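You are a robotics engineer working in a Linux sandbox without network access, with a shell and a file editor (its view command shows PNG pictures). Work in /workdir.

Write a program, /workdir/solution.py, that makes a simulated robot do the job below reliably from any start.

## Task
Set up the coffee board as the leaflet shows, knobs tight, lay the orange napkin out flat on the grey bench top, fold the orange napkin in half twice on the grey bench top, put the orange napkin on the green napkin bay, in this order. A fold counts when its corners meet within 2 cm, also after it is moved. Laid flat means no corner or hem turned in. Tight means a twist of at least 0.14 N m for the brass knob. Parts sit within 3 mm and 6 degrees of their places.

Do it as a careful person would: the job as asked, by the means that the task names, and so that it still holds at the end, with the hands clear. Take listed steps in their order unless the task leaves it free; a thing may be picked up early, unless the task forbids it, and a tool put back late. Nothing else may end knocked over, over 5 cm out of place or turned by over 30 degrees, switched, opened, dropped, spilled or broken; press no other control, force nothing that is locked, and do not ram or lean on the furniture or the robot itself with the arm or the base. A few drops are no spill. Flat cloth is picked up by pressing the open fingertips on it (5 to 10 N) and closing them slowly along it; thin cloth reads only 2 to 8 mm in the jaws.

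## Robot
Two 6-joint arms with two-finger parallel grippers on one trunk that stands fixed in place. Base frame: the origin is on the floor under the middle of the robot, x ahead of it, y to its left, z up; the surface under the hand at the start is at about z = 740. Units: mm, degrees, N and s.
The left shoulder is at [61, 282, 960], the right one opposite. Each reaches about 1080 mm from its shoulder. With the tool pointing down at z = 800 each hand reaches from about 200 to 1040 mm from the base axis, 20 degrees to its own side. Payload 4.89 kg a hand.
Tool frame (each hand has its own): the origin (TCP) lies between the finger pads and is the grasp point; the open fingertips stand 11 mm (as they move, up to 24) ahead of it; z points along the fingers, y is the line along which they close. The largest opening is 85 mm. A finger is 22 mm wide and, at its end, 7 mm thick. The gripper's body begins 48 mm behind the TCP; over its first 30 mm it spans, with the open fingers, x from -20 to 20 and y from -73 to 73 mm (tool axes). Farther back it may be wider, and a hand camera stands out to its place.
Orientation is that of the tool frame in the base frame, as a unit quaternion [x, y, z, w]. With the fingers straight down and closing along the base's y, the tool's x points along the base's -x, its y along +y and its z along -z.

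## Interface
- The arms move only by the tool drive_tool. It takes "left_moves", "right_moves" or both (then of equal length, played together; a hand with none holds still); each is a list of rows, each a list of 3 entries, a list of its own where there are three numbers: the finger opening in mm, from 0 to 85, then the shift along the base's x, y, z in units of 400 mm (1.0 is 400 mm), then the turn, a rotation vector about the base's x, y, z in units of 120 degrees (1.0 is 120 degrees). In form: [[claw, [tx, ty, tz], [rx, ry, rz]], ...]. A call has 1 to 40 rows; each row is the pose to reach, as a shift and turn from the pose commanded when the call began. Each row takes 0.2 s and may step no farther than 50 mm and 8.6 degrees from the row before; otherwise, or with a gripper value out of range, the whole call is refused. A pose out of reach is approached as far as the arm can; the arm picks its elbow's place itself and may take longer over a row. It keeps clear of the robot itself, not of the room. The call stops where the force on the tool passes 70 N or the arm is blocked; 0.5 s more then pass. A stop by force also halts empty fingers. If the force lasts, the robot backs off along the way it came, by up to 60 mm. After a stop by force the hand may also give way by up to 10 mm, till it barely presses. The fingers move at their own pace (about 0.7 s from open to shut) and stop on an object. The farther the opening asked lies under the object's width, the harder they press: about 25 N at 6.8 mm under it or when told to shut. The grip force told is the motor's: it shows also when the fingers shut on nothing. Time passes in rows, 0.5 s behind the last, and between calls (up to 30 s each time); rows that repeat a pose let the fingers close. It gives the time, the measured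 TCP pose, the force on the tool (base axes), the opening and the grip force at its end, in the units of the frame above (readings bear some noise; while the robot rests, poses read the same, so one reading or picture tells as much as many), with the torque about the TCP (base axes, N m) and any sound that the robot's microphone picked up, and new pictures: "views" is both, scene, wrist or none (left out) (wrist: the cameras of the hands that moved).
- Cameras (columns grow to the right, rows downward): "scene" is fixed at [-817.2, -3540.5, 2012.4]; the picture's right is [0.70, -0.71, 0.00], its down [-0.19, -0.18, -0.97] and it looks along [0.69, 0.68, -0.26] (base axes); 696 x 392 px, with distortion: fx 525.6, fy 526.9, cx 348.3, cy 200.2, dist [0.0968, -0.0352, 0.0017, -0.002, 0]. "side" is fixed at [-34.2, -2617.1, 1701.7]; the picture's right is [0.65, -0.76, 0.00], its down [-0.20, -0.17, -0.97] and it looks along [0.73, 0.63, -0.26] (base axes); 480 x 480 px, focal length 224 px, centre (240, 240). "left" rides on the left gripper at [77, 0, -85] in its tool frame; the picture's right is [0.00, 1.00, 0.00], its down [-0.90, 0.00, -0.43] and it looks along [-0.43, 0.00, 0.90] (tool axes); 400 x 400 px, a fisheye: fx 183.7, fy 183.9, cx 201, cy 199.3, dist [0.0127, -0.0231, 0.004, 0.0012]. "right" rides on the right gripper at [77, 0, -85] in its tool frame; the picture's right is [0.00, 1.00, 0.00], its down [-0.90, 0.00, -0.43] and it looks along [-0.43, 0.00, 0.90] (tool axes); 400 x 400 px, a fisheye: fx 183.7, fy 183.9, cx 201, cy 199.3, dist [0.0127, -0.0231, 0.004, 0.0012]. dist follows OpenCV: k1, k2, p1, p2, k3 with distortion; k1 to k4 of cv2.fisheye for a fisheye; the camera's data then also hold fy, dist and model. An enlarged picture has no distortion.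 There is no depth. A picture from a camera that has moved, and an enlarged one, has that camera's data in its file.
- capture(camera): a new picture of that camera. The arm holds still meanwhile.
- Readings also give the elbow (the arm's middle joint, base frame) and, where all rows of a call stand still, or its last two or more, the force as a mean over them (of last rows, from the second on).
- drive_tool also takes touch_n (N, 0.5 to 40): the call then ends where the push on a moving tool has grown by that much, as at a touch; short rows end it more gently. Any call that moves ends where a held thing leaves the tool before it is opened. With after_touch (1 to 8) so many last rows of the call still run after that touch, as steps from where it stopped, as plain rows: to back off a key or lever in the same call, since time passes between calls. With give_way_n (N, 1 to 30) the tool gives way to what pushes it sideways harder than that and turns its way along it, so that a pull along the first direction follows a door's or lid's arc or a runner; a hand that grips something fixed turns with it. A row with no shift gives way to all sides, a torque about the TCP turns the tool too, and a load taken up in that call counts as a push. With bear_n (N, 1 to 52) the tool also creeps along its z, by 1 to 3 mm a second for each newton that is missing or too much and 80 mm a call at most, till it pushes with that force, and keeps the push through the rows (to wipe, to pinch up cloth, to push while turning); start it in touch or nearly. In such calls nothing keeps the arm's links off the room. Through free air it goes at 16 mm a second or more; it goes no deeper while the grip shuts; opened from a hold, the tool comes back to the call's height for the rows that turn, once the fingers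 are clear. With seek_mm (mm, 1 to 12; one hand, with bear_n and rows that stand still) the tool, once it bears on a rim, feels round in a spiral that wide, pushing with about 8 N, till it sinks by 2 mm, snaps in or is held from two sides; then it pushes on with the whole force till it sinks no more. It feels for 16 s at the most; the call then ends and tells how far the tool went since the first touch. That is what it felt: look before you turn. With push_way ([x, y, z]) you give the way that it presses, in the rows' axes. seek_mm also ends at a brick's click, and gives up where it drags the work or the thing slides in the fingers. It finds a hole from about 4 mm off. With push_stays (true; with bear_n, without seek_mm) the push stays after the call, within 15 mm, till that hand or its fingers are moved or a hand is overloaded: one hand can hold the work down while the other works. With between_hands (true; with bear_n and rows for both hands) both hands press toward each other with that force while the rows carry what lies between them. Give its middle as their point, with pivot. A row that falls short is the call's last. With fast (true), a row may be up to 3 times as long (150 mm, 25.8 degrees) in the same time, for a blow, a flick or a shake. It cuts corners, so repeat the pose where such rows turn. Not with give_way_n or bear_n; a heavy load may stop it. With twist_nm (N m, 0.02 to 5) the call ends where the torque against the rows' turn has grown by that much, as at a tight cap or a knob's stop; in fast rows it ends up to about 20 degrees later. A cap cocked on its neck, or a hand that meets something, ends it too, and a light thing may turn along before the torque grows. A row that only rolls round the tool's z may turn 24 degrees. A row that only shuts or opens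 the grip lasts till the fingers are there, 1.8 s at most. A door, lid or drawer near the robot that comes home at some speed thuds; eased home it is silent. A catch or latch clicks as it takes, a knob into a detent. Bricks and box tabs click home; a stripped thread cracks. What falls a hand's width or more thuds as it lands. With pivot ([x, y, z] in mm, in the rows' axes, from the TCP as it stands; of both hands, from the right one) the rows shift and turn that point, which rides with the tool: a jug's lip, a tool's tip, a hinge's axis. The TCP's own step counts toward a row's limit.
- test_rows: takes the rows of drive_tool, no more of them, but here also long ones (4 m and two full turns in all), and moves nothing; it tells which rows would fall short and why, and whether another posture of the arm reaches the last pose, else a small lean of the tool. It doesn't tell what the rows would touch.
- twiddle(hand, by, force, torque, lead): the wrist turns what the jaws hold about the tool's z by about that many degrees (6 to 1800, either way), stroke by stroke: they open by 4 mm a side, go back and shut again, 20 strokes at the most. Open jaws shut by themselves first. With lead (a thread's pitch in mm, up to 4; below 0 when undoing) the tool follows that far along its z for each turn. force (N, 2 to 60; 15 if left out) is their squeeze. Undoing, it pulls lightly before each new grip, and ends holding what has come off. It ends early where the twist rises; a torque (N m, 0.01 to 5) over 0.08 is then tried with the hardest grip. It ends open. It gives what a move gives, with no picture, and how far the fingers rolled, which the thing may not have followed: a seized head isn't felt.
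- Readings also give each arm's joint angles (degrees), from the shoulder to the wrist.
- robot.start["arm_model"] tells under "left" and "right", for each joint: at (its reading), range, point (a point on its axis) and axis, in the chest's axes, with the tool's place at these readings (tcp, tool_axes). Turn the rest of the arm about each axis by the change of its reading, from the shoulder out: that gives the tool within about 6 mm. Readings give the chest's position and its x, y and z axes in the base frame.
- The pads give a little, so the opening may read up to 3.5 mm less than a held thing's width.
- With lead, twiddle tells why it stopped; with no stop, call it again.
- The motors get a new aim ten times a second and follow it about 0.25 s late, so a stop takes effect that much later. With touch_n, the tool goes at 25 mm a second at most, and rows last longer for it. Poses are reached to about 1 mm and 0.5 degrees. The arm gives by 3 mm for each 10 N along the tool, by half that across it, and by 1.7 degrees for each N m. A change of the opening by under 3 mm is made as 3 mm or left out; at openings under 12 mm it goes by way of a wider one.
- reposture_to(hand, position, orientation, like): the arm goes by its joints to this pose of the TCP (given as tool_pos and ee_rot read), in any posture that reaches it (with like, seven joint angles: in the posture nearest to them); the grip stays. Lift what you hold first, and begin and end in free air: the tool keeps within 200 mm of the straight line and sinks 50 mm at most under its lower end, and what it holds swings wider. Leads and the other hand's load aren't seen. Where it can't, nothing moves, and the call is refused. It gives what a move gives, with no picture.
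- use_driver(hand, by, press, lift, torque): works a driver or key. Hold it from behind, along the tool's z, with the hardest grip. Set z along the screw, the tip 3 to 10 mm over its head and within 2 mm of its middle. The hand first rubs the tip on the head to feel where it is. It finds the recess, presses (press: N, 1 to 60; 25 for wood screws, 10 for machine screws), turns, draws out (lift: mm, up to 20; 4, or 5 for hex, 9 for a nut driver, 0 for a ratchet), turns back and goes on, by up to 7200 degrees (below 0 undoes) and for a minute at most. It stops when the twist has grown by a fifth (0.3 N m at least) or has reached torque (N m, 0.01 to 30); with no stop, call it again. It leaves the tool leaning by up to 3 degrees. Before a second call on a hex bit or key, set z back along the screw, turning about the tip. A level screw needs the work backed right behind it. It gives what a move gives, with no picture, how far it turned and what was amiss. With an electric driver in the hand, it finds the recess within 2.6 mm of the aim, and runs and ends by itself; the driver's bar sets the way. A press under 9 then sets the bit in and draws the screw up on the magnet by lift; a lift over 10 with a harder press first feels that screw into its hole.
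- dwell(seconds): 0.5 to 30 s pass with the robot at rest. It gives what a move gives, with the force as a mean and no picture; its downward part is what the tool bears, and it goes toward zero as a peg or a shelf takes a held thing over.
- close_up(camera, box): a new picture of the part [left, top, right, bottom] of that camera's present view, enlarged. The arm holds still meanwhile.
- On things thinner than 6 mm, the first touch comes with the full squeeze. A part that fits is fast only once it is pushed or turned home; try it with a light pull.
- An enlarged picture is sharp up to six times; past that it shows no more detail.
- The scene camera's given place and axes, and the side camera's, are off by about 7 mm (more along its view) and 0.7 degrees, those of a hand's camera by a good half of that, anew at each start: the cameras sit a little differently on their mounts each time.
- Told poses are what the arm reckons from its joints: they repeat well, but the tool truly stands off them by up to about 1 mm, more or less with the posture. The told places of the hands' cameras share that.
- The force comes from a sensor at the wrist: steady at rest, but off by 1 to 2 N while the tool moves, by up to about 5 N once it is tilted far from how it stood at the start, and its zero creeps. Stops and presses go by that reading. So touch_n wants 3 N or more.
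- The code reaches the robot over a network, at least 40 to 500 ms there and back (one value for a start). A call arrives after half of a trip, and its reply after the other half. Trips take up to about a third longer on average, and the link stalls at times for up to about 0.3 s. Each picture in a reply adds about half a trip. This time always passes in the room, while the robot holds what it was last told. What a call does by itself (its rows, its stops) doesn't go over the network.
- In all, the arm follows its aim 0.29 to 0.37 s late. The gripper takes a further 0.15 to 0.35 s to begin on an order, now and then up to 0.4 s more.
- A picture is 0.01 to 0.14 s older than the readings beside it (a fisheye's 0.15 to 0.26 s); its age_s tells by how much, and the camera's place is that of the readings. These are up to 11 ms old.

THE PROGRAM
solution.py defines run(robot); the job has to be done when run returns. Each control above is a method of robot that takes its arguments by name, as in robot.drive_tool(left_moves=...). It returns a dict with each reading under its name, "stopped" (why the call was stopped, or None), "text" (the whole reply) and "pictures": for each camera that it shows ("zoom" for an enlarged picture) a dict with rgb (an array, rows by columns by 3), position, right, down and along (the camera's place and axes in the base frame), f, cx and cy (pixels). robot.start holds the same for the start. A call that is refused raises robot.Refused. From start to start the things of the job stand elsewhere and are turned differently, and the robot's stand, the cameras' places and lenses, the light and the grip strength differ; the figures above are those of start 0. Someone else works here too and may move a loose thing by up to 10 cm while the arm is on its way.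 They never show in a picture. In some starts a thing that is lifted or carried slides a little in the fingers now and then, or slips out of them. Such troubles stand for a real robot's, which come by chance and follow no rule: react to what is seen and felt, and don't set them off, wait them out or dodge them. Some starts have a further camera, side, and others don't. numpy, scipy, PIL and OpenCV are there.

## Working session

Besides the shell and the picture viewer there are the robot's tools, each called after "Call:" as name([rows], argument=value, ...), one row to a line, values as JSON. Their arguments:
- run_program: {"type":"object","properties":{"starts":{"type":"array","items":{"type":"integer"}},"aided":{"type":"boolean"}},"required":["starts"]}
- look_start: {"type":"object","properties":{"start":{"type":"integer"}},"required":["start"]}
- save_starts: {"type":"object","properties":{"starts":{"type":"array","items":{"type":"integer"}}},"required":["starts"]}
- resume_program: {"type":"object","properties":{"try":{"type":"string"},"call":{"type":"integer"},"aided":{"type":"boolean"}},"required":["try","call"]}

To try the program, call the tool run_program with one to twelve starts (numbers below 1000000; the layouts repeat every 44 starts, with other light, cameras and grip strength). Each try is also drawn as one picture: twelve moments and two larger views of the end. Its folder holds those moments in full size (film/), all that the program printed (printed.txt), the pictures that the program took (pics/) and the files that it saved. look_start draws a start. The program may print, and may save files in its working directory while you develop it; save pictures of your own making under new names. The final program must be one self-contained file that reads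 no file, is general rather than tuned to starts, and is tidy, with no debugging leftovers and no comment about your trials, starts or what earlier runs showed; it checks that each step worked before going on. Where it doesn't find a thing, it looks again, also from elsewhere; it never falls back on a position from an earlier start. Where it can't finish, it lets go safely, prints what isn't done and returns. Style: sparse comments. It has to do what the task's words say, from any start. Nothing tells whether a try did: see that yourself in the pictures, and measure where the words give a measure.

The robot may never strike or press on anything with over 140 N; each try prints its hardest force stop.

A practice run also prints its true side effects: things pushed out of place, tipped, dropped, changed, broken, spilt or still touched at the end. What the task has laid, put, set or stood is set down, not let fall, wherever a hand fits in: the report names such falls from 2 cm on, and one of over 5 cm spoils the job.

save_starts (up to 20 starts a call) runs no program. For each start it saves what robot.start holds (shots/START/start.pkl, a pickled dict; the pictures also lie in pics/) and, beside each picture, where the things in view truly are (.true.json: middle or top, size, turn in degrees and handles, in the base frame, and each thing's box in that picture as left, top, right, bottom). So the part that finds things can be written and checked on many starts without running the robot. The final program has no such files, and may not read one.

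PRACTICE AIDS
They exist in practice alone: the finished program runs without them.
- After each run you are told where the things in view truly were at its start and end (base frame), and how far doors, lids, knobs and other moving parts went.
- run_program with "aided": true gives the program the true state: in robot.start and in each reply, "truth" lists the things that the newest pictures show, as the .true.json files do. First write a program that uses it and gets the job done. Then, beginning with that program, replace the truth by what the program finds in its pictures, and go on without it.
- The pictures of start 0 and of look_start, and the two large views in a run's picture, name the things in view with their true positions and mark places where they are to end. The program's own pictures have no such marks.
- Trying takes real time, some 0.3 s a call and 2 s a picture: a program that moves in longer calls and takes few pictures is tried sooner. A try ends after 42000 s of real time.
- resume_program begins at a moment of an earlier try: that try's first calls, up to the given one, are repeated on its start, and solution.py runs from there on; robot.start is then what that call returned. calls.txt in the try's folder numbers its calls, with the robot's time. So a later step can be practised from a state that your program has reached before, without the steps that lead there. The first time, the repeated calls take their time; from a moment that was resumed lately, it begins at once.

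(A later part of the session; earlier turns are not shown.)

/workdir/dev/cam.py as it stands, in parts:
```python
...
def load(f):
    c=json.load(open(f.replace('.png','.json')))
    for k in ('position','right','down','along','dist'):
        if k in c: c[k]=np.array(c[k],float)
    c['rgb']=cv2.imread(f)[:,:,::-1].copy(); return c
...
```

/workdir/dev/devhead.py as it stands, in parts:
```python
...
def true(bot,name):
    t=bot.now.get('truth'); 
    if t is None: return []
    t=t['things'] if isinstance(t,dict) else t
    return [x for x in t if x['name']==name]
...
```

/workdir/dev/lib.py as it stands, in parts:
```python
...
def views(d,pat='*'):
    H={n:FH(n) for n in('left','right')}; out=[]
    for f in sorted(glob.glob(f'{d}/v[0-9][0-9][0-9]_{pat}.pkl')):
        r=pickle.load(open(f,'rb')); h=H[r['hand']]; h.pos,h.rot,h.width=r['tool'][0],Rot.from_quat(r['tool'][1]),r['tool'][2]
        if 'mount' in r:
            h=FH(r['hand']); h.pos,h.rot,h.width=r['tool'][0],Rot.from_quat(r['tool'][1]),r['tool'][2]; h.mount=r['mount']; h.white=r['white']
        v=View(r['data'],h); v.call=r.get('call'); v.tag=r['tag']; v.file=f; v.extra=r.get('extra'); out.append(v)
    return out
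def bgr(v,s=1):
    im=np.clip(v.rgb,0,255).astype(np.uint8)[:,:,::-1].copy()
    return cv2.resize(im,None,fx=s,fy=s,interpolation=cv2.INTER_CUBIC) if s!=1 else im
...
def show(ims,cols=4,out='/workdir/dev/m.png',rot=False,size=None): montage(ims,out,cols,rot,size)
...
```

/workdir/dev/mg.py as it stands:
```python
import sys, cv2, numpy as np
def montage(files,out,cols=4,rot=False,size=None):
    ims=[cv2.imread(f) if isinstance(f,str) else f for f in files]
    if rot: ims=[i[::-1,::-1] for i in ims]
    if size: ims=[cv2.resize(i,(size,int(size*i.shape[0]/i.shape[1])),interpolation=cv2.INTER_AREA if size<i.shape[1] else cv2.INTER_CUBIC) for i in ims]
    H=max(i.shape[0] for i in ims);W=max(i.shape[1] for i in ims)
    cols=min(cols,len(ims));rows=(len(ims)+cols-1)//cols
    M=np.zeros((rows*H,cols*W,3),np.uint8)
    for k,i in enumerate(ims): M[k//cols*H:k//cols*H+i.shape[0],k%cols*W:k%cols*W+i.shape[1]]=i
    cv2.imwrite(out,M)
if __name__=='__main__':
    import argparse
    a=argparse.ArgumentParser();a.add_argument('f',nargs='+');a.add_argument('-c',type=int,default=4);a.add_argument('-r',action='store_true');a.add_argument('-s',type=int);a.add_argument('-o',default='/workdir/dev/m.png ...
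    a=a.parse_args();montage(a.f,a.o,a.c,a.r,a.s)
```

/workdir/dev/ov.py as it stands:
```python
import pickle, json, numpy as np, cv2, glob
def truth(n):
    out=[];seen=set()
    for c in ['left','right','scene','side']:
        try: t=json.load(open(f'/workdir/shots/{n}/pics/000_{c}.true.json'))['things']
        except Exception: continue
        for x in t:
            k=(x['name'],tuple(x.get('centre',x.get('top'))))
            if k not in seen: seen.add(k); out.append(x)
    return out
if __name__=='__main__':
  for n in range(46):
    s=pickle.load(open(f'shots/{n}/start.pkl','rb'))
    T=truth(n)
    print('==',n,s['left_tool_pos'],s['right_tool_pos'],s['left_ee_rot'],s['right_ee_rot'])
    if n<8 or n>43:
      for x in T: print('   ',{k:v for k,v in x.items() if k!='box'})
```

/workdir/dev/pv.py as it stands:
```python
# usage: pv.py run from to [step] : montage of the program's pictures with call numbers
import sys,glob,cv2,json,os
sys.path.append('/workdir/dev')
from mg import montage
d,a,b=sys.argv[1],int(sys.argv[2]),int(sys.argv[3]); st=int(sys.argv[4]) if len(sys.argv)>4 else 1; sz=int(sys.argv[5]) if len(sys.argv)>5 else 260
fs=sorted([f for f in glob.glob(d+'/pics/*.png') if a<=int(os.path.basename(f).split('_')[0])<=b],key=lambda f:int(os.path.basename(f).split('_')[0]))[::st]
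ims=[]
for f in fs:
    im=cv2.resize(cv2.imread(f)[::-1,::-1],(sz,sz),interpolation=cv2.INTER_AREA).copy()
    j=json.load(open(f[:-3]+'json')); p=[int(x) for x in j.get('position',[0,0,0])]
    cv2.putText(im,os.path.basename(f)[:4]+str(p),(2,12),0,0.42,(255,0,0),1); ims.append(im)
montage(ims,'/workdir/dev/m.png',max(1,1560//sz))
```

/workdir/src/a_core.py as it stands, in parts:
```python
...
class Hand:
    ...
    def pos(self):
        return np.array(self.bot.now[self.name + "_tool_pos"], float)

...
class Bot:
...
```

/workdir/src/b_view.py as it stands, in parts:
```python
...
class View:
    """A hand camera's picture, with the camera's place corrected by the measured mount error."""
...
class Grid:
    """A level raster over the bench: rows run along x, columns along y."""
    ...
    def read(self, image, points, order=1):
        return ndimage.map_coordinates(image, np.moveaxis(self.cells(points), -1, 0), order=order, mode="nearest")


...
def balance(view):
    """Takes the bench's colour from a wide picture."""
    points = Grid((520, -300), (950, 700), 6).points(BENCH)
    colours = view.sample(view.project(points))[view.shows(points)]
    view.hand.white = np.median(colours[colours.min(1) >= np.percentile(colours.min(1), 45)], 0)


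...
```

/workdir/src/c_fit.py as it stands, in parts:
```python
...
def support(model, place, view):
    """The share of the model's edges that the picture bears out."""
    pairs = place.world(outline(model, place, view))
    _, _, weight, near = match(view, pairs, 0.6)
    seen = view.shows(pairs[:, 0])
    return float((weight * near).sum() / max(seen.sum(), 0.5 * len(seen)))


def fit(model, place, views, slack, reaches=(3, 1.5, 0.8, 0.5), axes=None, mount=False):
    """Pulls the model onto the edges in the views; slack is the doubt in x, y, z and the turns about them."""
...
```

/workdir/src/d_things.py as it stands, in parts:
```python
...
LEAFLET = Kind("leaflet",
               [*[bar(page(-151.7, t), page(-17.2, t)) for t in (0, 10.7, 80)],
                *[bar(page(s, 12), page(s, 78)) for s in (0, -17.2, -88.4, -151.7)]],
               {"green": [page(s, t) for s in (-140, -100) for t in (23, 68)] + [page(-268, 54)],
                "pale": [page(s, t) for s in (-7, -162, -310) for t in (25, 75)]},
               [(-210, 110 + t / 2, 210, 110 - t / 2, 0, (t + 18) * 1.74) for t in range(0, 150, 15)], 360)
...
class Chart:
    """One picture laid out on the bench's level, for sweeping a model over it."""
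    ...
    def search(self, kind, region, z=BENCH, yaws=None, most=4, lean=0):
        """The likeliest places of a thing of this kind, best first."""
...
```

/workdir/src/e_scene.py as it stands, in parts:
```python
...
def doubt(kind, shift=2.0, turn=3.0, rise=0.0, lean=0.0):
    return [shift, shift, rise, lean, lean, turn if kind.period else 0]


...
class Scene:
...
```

View /workdir/dev/m.png

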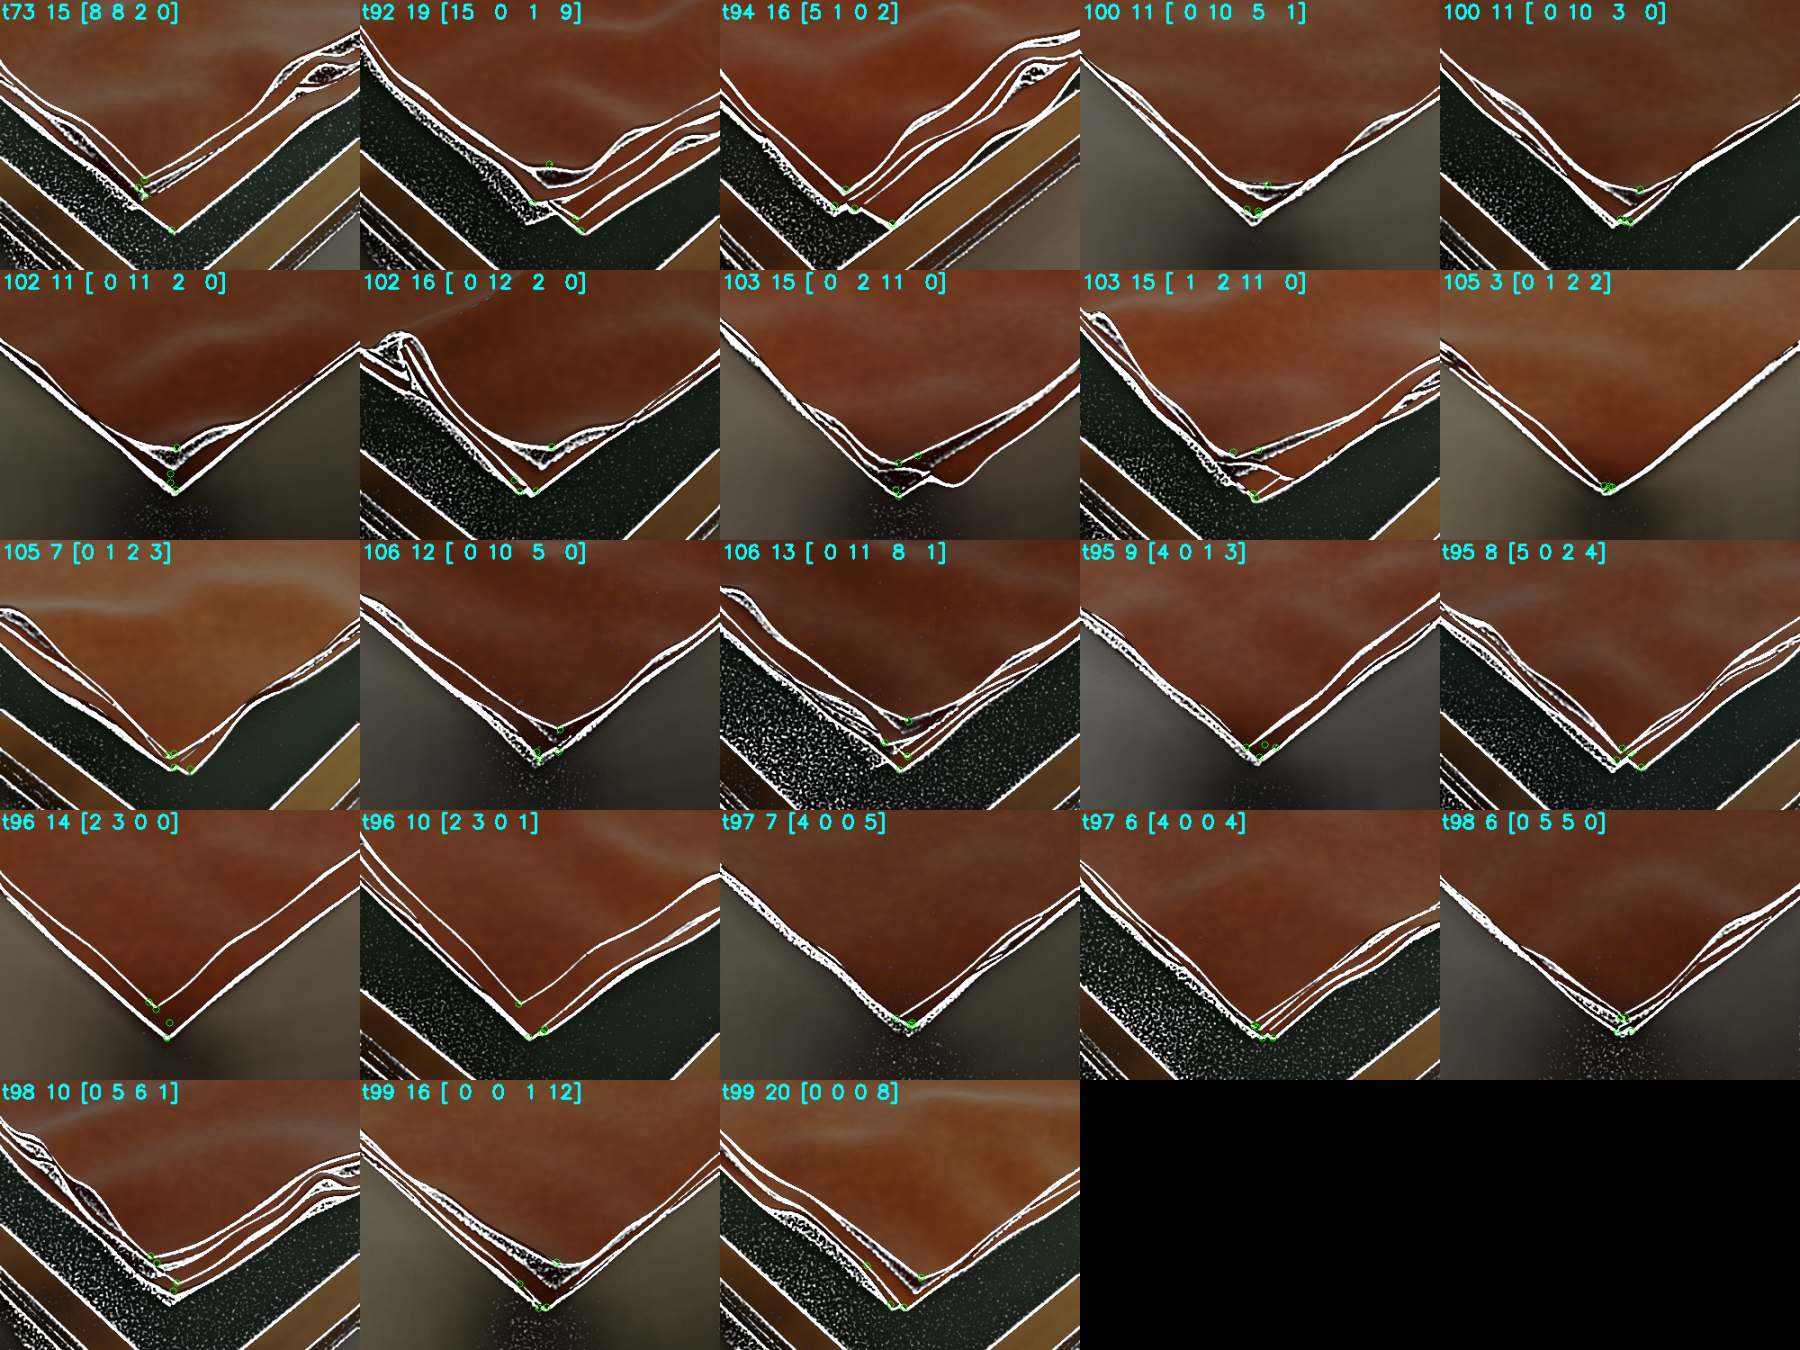

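```bash
cd /workdir && python3 - <<'E'
import glob,os,cv2,sys
sys.path.append('dev')
from mg import montage
import json,numpy as np
ims=[]
for s,last in ((113,833),(120,679),(121,540),(119,626),(124,660)):
    fs=sorted(glob.glob(f'runs/066_start{s}/pics/*zoom.png'),key=lambda f:int(os.path.basename(f).split('_')[0]))
    fs=[f for f in fs if int(os.path.basename(f).split('_')[0])<=last]
    P=[json.load(open(f[:-3]+'json'))['position'] for f in fs]
    keep=[f for k,(f,p) in enumerate(zip(fs,P)) if abs(p[2]-1124)<4 and k+1<len(fs) and abs(P[k+1][1]-p[1]+300)<20 and abs(P[k+1][2]-1124)<4]
    for f in keep[-6:]+[fs[-1]]:
        im=cv2.imread(f)[::-1,::-1].copy()
        b,g,r=[im[...,k].astype(float) for k in range(3)]
        m=((r>1.6*g)&(r>90)).astype(np.uint8); n,l,st,c=cv2.connectedComponentsWithStats(cv2.morphologyEx(m,cv2.MORPH_OPEN,np.ones((5,5)))); k=1+st[1:,4].argmax(); x,y,w,h=st[k,:4]; R=max(w,h)//2+14; cx,cy=x+w//2,y+h//2
        im=cv2.resize(cv2.getRectSubPix(im,(2*R,2*R),(float(cx),float(cy))),(270,270),interpolation=cv2.INTER_CUBIC)
        cv2.putText(im,f'{s} '+os.path.basename(f)[:4],(2,14),0,0.5,(255,0,0),1); ims.append(im)
montage(ims,'dev/m.png',7)
E
```

```text
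(no output)
```

View /workdir/dev/m.png

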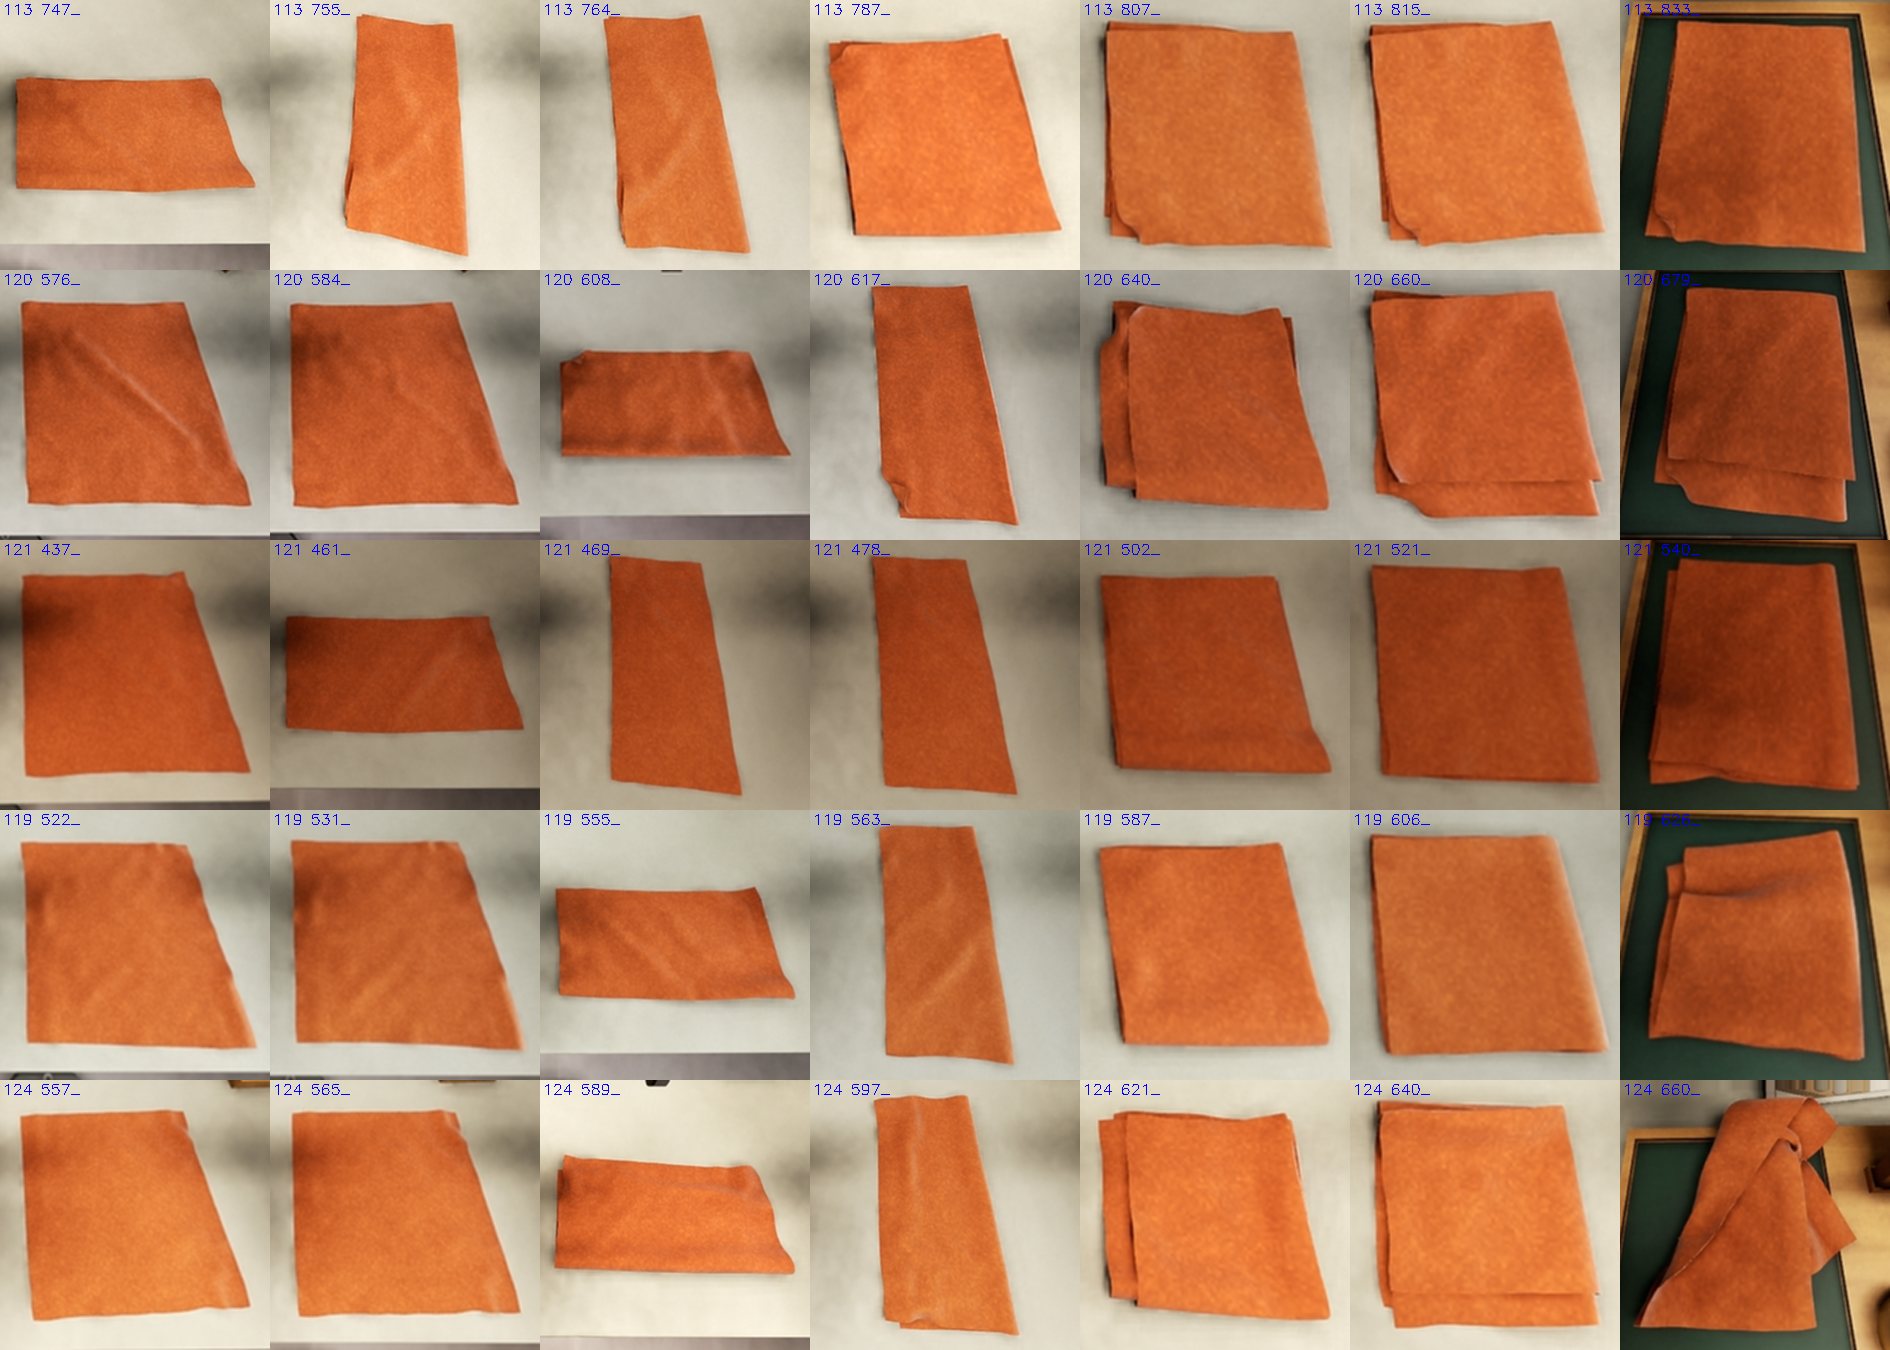

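```bash
cd /workdir && python3 dev/pv.py runs/066_start123 95 220 1 220; cp dev/m.png dev/m2.png; python3 dev/pv.py runs/066_start115 110 220 1 220
```

```text
(no output)
```

View /workdir/dev/m2.png

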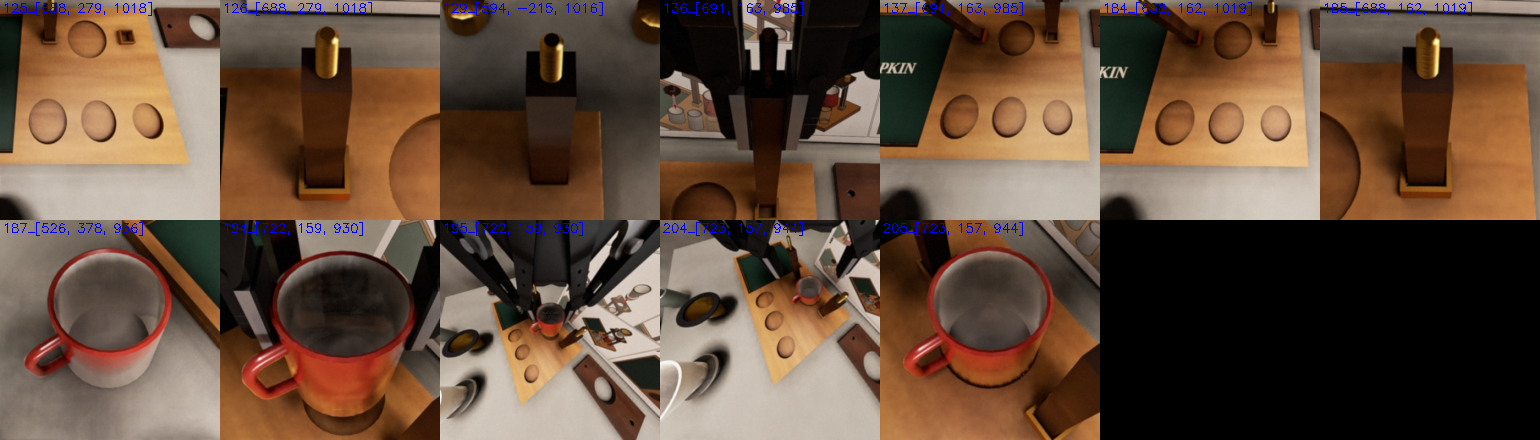

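View /workdir/dev/m.png

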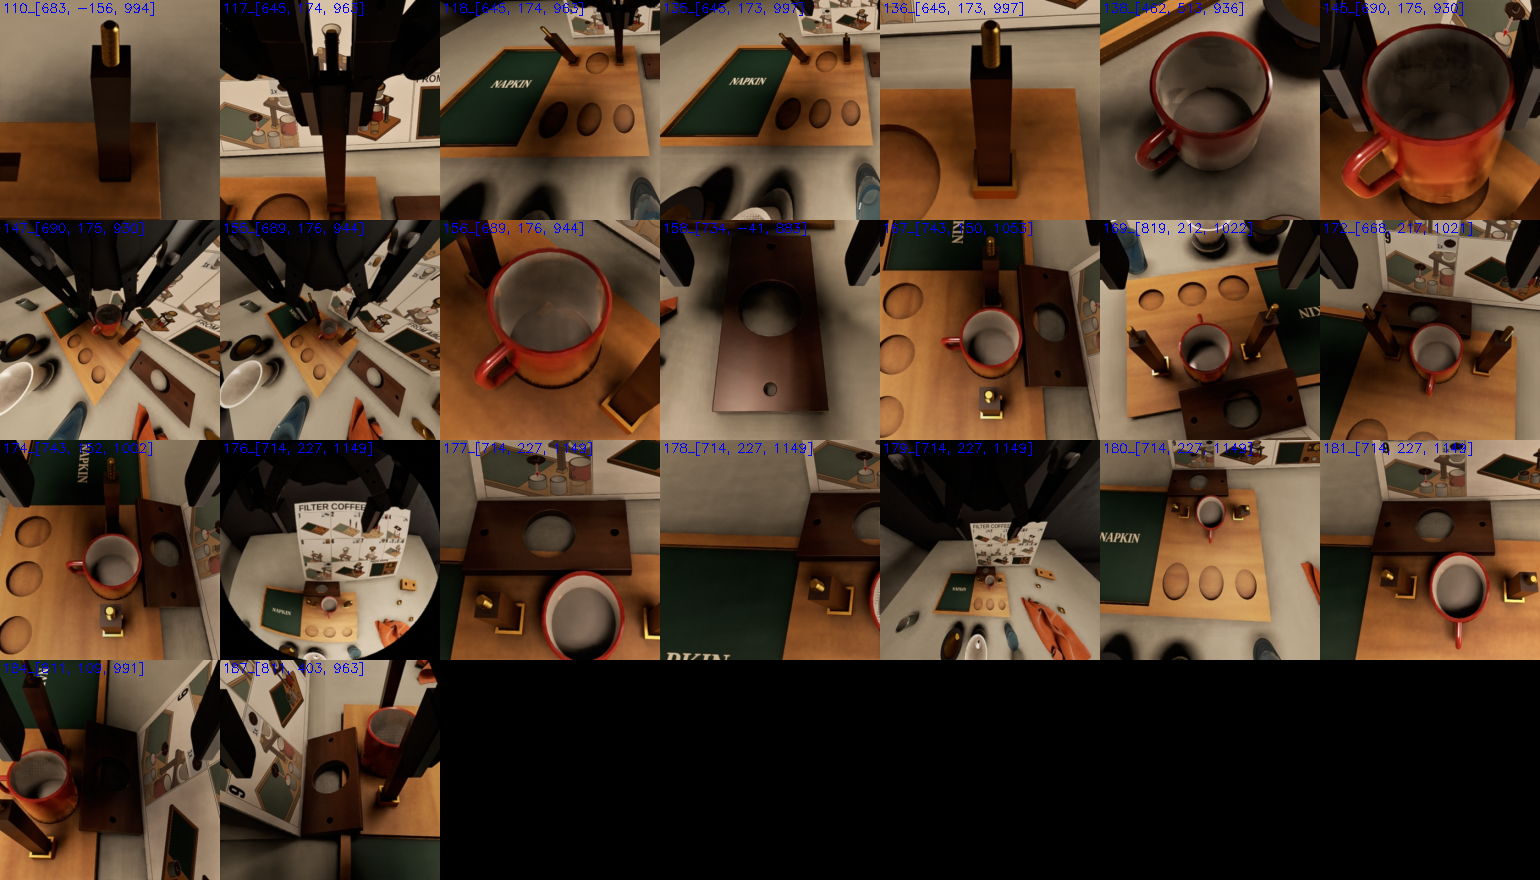

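```bash
cd /workdir && ls shots | tr '\n' ' '; ls shots/35 shots/35/pics; python3 - <<'E'
import json,glob
for f in glob.glob('/workdir/shots/35/pics/*.true.json'):
    t=json.load(open(f)); t=t['things'] if isinstance(t,dict) else t
    print(f,len(t))
    for x in t:
        if x['name'] in('leaflet','post holder','coffee board','stand bridge'): print('  ',x)
E
grep -h "STATE" runs/064_*/log.txt | python3 -c "
import sys
for l in sys.stdin:
    d=eval(l[6:]); print([t for t in d['things'] if t[0] in('board','leaflet')])"; ls dev/*.py | tr '\n' ' '
```

```text
0 1 10 11 12 13 14 15 16 17 18 19 2 20 21 22 23 24 25 26 27 28 29 3 30 31 32 33 34 35 36 37 38 39 4 40 41 42 43 44 45 5 6 7 8 9 shots/35:
pics
start.pkl

shots/35/pics:
000_left.json
000_left.png
000_left.true.json
000_right.json
000_right.png
000_right.true.json
000_scene.json
000_scene.png
000_scene.true.json
000_side.json
000_side.png
000_side.true.json
/workdir/shots/35/pics/000_side.true.json 16
   {'name': 'coffee board', 'centre': [722.0, 315.0, 753.0], 'size': [390.0, 200.0, 27.0], 'yaw': -91.0, 'tilt': 0, 'foot_top_z': [740.0, 767.0], 'box': [81, 245, 101, 258]}
   {'name': 'stand bridge', 'centre': [787.0, 24.0, 745.0], 'size': [140.0, 68.0, 10.0], 'yaw': -92.0, 'tilt': 0, 'foot_top_z': [740.0, 750.0], 'box': [95, 255, 102, 261]}
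/workdir/shots/35/pics/000_scene.true.json 16
   {'name': 'coffee board', 'centre': [722.0, 315.0, 753.0], 'size': [390.0, 200.0, 27.0], 'yaw': -91.0, 'tilt': 0, 'foot_top_z': [740.0, 767.0], 'box': [247, 158, 354, 206]}
   {'name': 'stand bridge', 'centre': [787.0, 24.0, 745.0], 'size': [140.0, 68.0, 10.0], 'yaw': -92.0, 'tilt': 0, 'foot_top_z': [740.0, 750.0], 'box': [357, 169, 392, 185]}
/workdir/shots/35/pics/000_right.true.json 16
   {'name': 'coffee board', 'centre': [722.0, 315.0, 753.0], 'size': [390.0, 200.0, 27.0], 'yaw': -91.0, 'tilt': 0, 'foot_top_z': [740.0, 767.0], 'box': [320, 132, 407, 221]}
   {'name': 'stand bridge', 'centre': [787.0, 24.0, 745.0], 'size': [140.0, 68.0, 10.0], 'yaw': -92.0, 'tilt': 0, 'foot_top_z': [740.0, 750.0], 'box': [268, 190, 326, 222]}
/workdir/shots/35/pics/000_left.true.json 16
   {'name': 'coffee board', 'centre': [722.0, 315.0, 753.0], 'size': [390.0, 200.0, 27.0], 'yaw': -91.0, 'tilt': 0, 'foot_top_z': [740.0, 767.0], 'box': [105, 184, 287, 259]}
   {'name': 'stand bridge', 'centre': [787.0, 24.0, 745.0], 'size': [140.0, 68.0, 10.0], 'yaw': -92.0, 'tilt': 0, 'foot_top_z': [740.0, 750.0], 'box': [68, 229, 114, 255]}
[('board', [772.4, 204.64, 740.0], -91.21), ('leaflet', [890.84, -241.9, 740.0], -90.04)]
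[('board', [710.84, 326.82, 740.0], -88.22), ('leaflet', [871.24, 71.6, 740.0], -95.83)]
[('board', [764.96, 414.74, 740.0], -89.73), ('leaflet', [922.83, 54.91, 740.0], -92.34)]
[('board', [697.68, 369.44, 740.0], -87.19), ('leaflet', [898.8, 130.4, 740.0], -81.21)]
[('board', [701.08, 273.41, 740.0], -91.79), ('leaflet', [848.89, 12.06, 740.0], -93.18)]
[('board', [716.72, 448.87, 740.0], -91.4), ('leaflet', [909.25, 93.28, 740.0], -80.67)]
[('board', [702.9, 228.86, 740.0], -87.38), ('leaflet', [860.85, -57.0, 740.0], -98.99)]
[('board', [760.58, 380.83, 740.0], -92.64), ('leaflet', [953.21, 9.67, 740.0], -86.89)]
[('board', [752.61, 395.18, 740.0], -91.64), ('leaflet', [928.0, 117.88, 740.0], -83.3)]
[('board', [709.76, 402.41, 740.0], -91.93), ('leaflet', [906.65, 16.41, 740.0], -85.94)]
dev/c1.py dev/c10.py dev/c11.py dev/c12.py dev/c13.py dev/c14.py dev/c2.py dev/c3.py dev/c4.py dev/c5.py dev/c6.py dev/c7.py dev/c8.py dev/c9.py dev/cam.py dev/cl.py dev/col.py dev/cx.py dev/d1.py dev/d2.py dev/d3.py dev/dab_old.py dev/devhead.py dev/ed.py dev/f1.py dev/f2.py dev/f3.py dev/f4.py dev/f5.py dev/ff.py dev/final.py dev/fs.py dev/full.py dev/g1.py dev/g2.py dev/ha.py dev/ha2.py dev/k1.py dev/k10.py dev/k2.py dev/k3.py dev/k4.py dev/k5.py dev/k6.py dev/k7.py dev/k8.py dev/k9.py dev/l1.py dev/l2.py dev/lay.py dev/leaf.py dev/lib.py dev/mb.py dev/mg.py dev/mkstates.py dev/mont.py dev/mp.py dev/n1.py dev/n2.py dev/naph.py dev/naps.py dev/ns.py dev/old_cloth.py dev/ov.py dev/p1.py dev/pf.py dev/pf2.py dev/pf3.py dev/pf4.py dev/pv.py dev/q1.py dev/reach.py dev/s1.py dev/shim.py dev/st.py dev/states.py dev/states2.py dev/t1.py dev/t2.py dev/t20.py dev/t21.py dev/t22.py dev/t3.py dev/t30.py dev/t31.py dev/t32.py dev/t33.py dev/t34.py dev/t4.py dev/t5.py dev/td.py dev/tl.py dev/u1.py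 dev/u2.py dev/u3.py dev/u4.py dev/u5.py dev/u6.py dev/u7.py dev/u8.py dev/x0.py dev/x1.py dev/xb.py 
```

```bash
cd /workdir && cat dev/t32.py; grep -ln "route(" dev/*.py; cat dev/t22.py | head -50
```

```text
exec(open('/workdir/dev/lib.py').read())
import ast
class R: pass
seen=set()
for f in sorted(glob.glob('runs/*/log.txt')):
    L=[l for l in open(f) if l.startswith('STATE')]
    n=int(f.split('start')[1].split('/')[0])%44
    if not L or n in seen: continue
    seen.add(n); st=ast.literal_eval(L[0][6:])
    r=R(); r.start=pickle.load(open(f'shots/{n}/start.pkl','rb')); b=Bot(r); sc=Scene(b); K={k.name:k for k in COUNTS}
    sc.things=[Thing(K[k],Place(p,y)) for k,p,y in st['things'] if k!='post holder' or p[0]>st['fronts'][0]+400]; sc.fronts=st['fronts']
    pull=lambda *a:None; slide=lambda *a:None
    res=''
    for off,yaw in (((0,-35),0),((10,-25),5),((-8,-45),-5),((0,-35),10),((0,-35),-10),((25,-10),0),((-20,-35),0)):
        s=R(); c=workplace(sc)+at(off,0); s.middle=c; s.place=Place(c,yaw); C=s.place.world(QUARTERS*134)
        res+='+-'[not stretch(sc,s,C[::2],SIDE*2**.5,True)]+'+-'[not stretch(sc,s,C[1::2],SIDE*2**.5)]+'+-'[not stretch(sc,s,C[[0,3]],SIDE+8)]+'+-'[not stretch(sc,s,C[[1,2]],SIDE+8)]+' '
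    print(n,round(sc.front),sc.one(BOARD).place.pos[:2].round(),round(sc.one(BOARD).place.yaw),res)
dev/reach.py
exec(open('/workdir/dev/lib.py').read())
V=views('runs/062_start83','strays')
class B: pass
sc=Scene(B()); sc.fronts=[421.]
for k,p,y in [(BOARD,(708.6,427.6),-90.4),(LEAFLET,(844,154),-100.2),(BRIDGE,(798,21),72),(FILTER,(500,431),0),(MUG,(525,543),-96),(GLASS,(632.5,157),0),(DRIPPER,(535,326),0),(LID,(562,783),0),(SUGAR,(643,698),0),(MILK,(527,190),0),(HOLDER,(665,-93),75),(KNOB,(859,-236),0),(KNOB,(750,-138),0),(POST,(658,-120),75)]: sc.things.append(Thing(k,Place(at(p,740),y)))
sc.note_cloth(V[0]); print(len(sc.cloth))
for v,spot in zip(V,[(730,270),(590,70),(930,70)]):
    close_up=lambda *a:v
    print(strays(sc,v.hand,POST.fallen,at(spot,740)))
```

```bash
cd /workdir && nproc && cat > dev/t35.py <<'E'
# leaflet pose of each layout from the start pictures -> dev/leaflets.json
exec(open('/workdir/dev/lib.py').read())
from multiprocessing import Pool
class R: pass
def one(n):
    r=R(); r.start=pickle.load(open(f'shots/{n}/start.pkl','rb')); b=Bot(r)
    v=View(r.start['pictures']['left'],b.left); balance(v); w=View(r.start['pictures']['right'],b.right); balance(w)
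    out=[]
    for u in (v,w):
        chart=Chart(u,Grid(Scene.AREA.low-40,(1300,930),2.0))
        for s,p in chart.search(LEAFLET,Grid((800,-350),(1050,300),3.),yaws=np.arange(-115,-64,2.5),most=2):
            q=fit(LEAFLET.edges,p,[v,w],doubt(LEAFLET,4),(6,4,3,2)); out.append((s+support(LEAFLET.edges,q,v)+support(LEAFLET.edges,q,w),q.pos.round(1).tolist(),round(float(q.yaw),1)))
    return max(out)
with Pool(4) as p: res=p.map(one,range(44))
json.dump([r[1:] for r in res],open('dev/leaflets.json','w'))
print(' | '.join(f'{n} {r[0]:.1f} {np.round(r[1][:2])} {r[2]:.0f}' for n,r in enumerate(res)))
E
time python3 dev/t35.py
```

```text
2
0 0.6 [800. 228.] -69 | 1 1.1 [838. 104.] -102 | 2 1.1 [873.  12.] -101 | 3 0.9 [847. 252.] -108 | 4 1.0 [940.  26.] -100 | 5 0.8 [810. -87.] -67 | 6 0.6 [941. 138.] -76 | 7 1.4 [924. 118.] -80 | 8 1.3 [864. -56.] -94 | 9 0.6 [801. 306.] -71 | 10 1.0 [903. 304.] -108 | 11 1.3 [909.  16.] -80 | 12 0.8 [804. 195.] -73 | 13 1.0 [864. -55.] -100 | 14 1.7 [873.  78.] -95 | 15 1.8 [934.  48.] -89 | 16 0.7 [815. 278.] -67 | 17 1.3 [886. 139.] -80 | 18 1.7 [857.  17.] -93 | 19 1.5 [892. -19.] -80 | 20 1.3 [888. 171.] -96 | 21 1.9 [849. 170.] -91 | 22 1.0 [882. 190.] -110 | 23 0.7 [858. 170.] -94 | 24 1.0 [ 812. -133.] -101 | 25 0.6 [885. 239.] -89 | 26 1.1 [857.  26.] -91 | 27 1.1 [857. -92.] -82 | 28 0.6 [830.  99.] -86 | 29 1.2 [898. 112.] -85 | 30 1.0 [846. 271.] -112 | 31 0.7 [937. 285.] -74 | 32 0.8 [911. 171.] -116 | 33 2.2 [875.  19.] -94 | 34 1.3 [843.  24.] -94 | 35 1.3 [ 856. -105.] -88 | 36 0.8 [806. 295.] -83 | 37 0.5 [833. 300.] -68 | 38 0.6 [902.  66.] -104 | 39 1.3 [842. 148.] -100 | 40 1.5 [878. -18.] -88 | 41 0.8 [843. 168.] -100 | 42 0.9 [870. 145.] -115 | 43 0.9 [880. 123.] -93
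real	0m15.019s
user	0m26.989s
sys	0m2.065s
```

```bash
cd /workdir && ls -d runs/05[5-9]_* runs/06* | python3 -c "
import sys,collections
d=collections.defaultdict(list)
for l in sys.stdin:
    a,b=l.strip()[5:].split('_start'); d[int(b)%44].append(int(a))
print('never',[k for k in range(44) if k not in d]); print('old',[k for k in range(44) if k in d and max(d[k])<62])"; python3 - <<'E'
exec(open('/workdir/dev/lib.py').read())
V=views('runs/065_start112','strays')+views('runs/065_start107','first')[:1]+views('runs/065_start107','end')[:2]
show([bgr(v,2) for v in V],4,rot=True,size=470)
E
cat dev/t31.py
```

```text
never []
old [38]
exec(open('/workdir/dev/lib.py').read())
V=views('runs/063_start75','strays')
class B: pass
sc=Scene(B()); sc.fronts=[421.]
for k,p,y in [(BOARD,(695.3,391.3),-92),(LEAFLET,(916,113),-81),(FILTER,(520,425),0),(GLASS,(541,123),0),(DRIPPER,(500,316),0),(LID,(575,737),0),(SUGAR,(452,639),0),(MILK,(467,220),0),(HOLDER,(888,44),105)]: sc.things.append(Thing(k,Place(at(p,740),y)))
sc.note_cloth(V[1]); print(len(sc.cloth))
for v,spot in zip(V,[(800,20),(588,31)]):
    close_up=lambda *a:v
    print(strays(sc,v.hand,KNOB.fallen,at(spot,740)))
# colouring of truly fallen knobs
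for d in sorted(glob.glob('runs/06[012]_*')):
    for v in views(d,'first')+views(d,'lying'):
        if v.extra[2]=='knob':
            pl=Place(v.extra[0],Rot.from_quat(v.extra[1])); print(d,v.tag,round(pl.lean),round(support(KNOB.fallen.edges,pl,v),2),round(colouring(KNOB.fallen,pl,v),2))
c=[]
for d in sorted(glob.glob('runs/063_*')):
    for v in views(d,'knob')[:3]:
        pl=Place(v.extra[0],Rot.from_quat(v.extra[1])); c.append((round(support(KNOB.edges,pl,v),2),round(float(colouring(KNOB.fallen,pl,v)),2)))
print(sorted(c,key=lambda x:x[1]))
```

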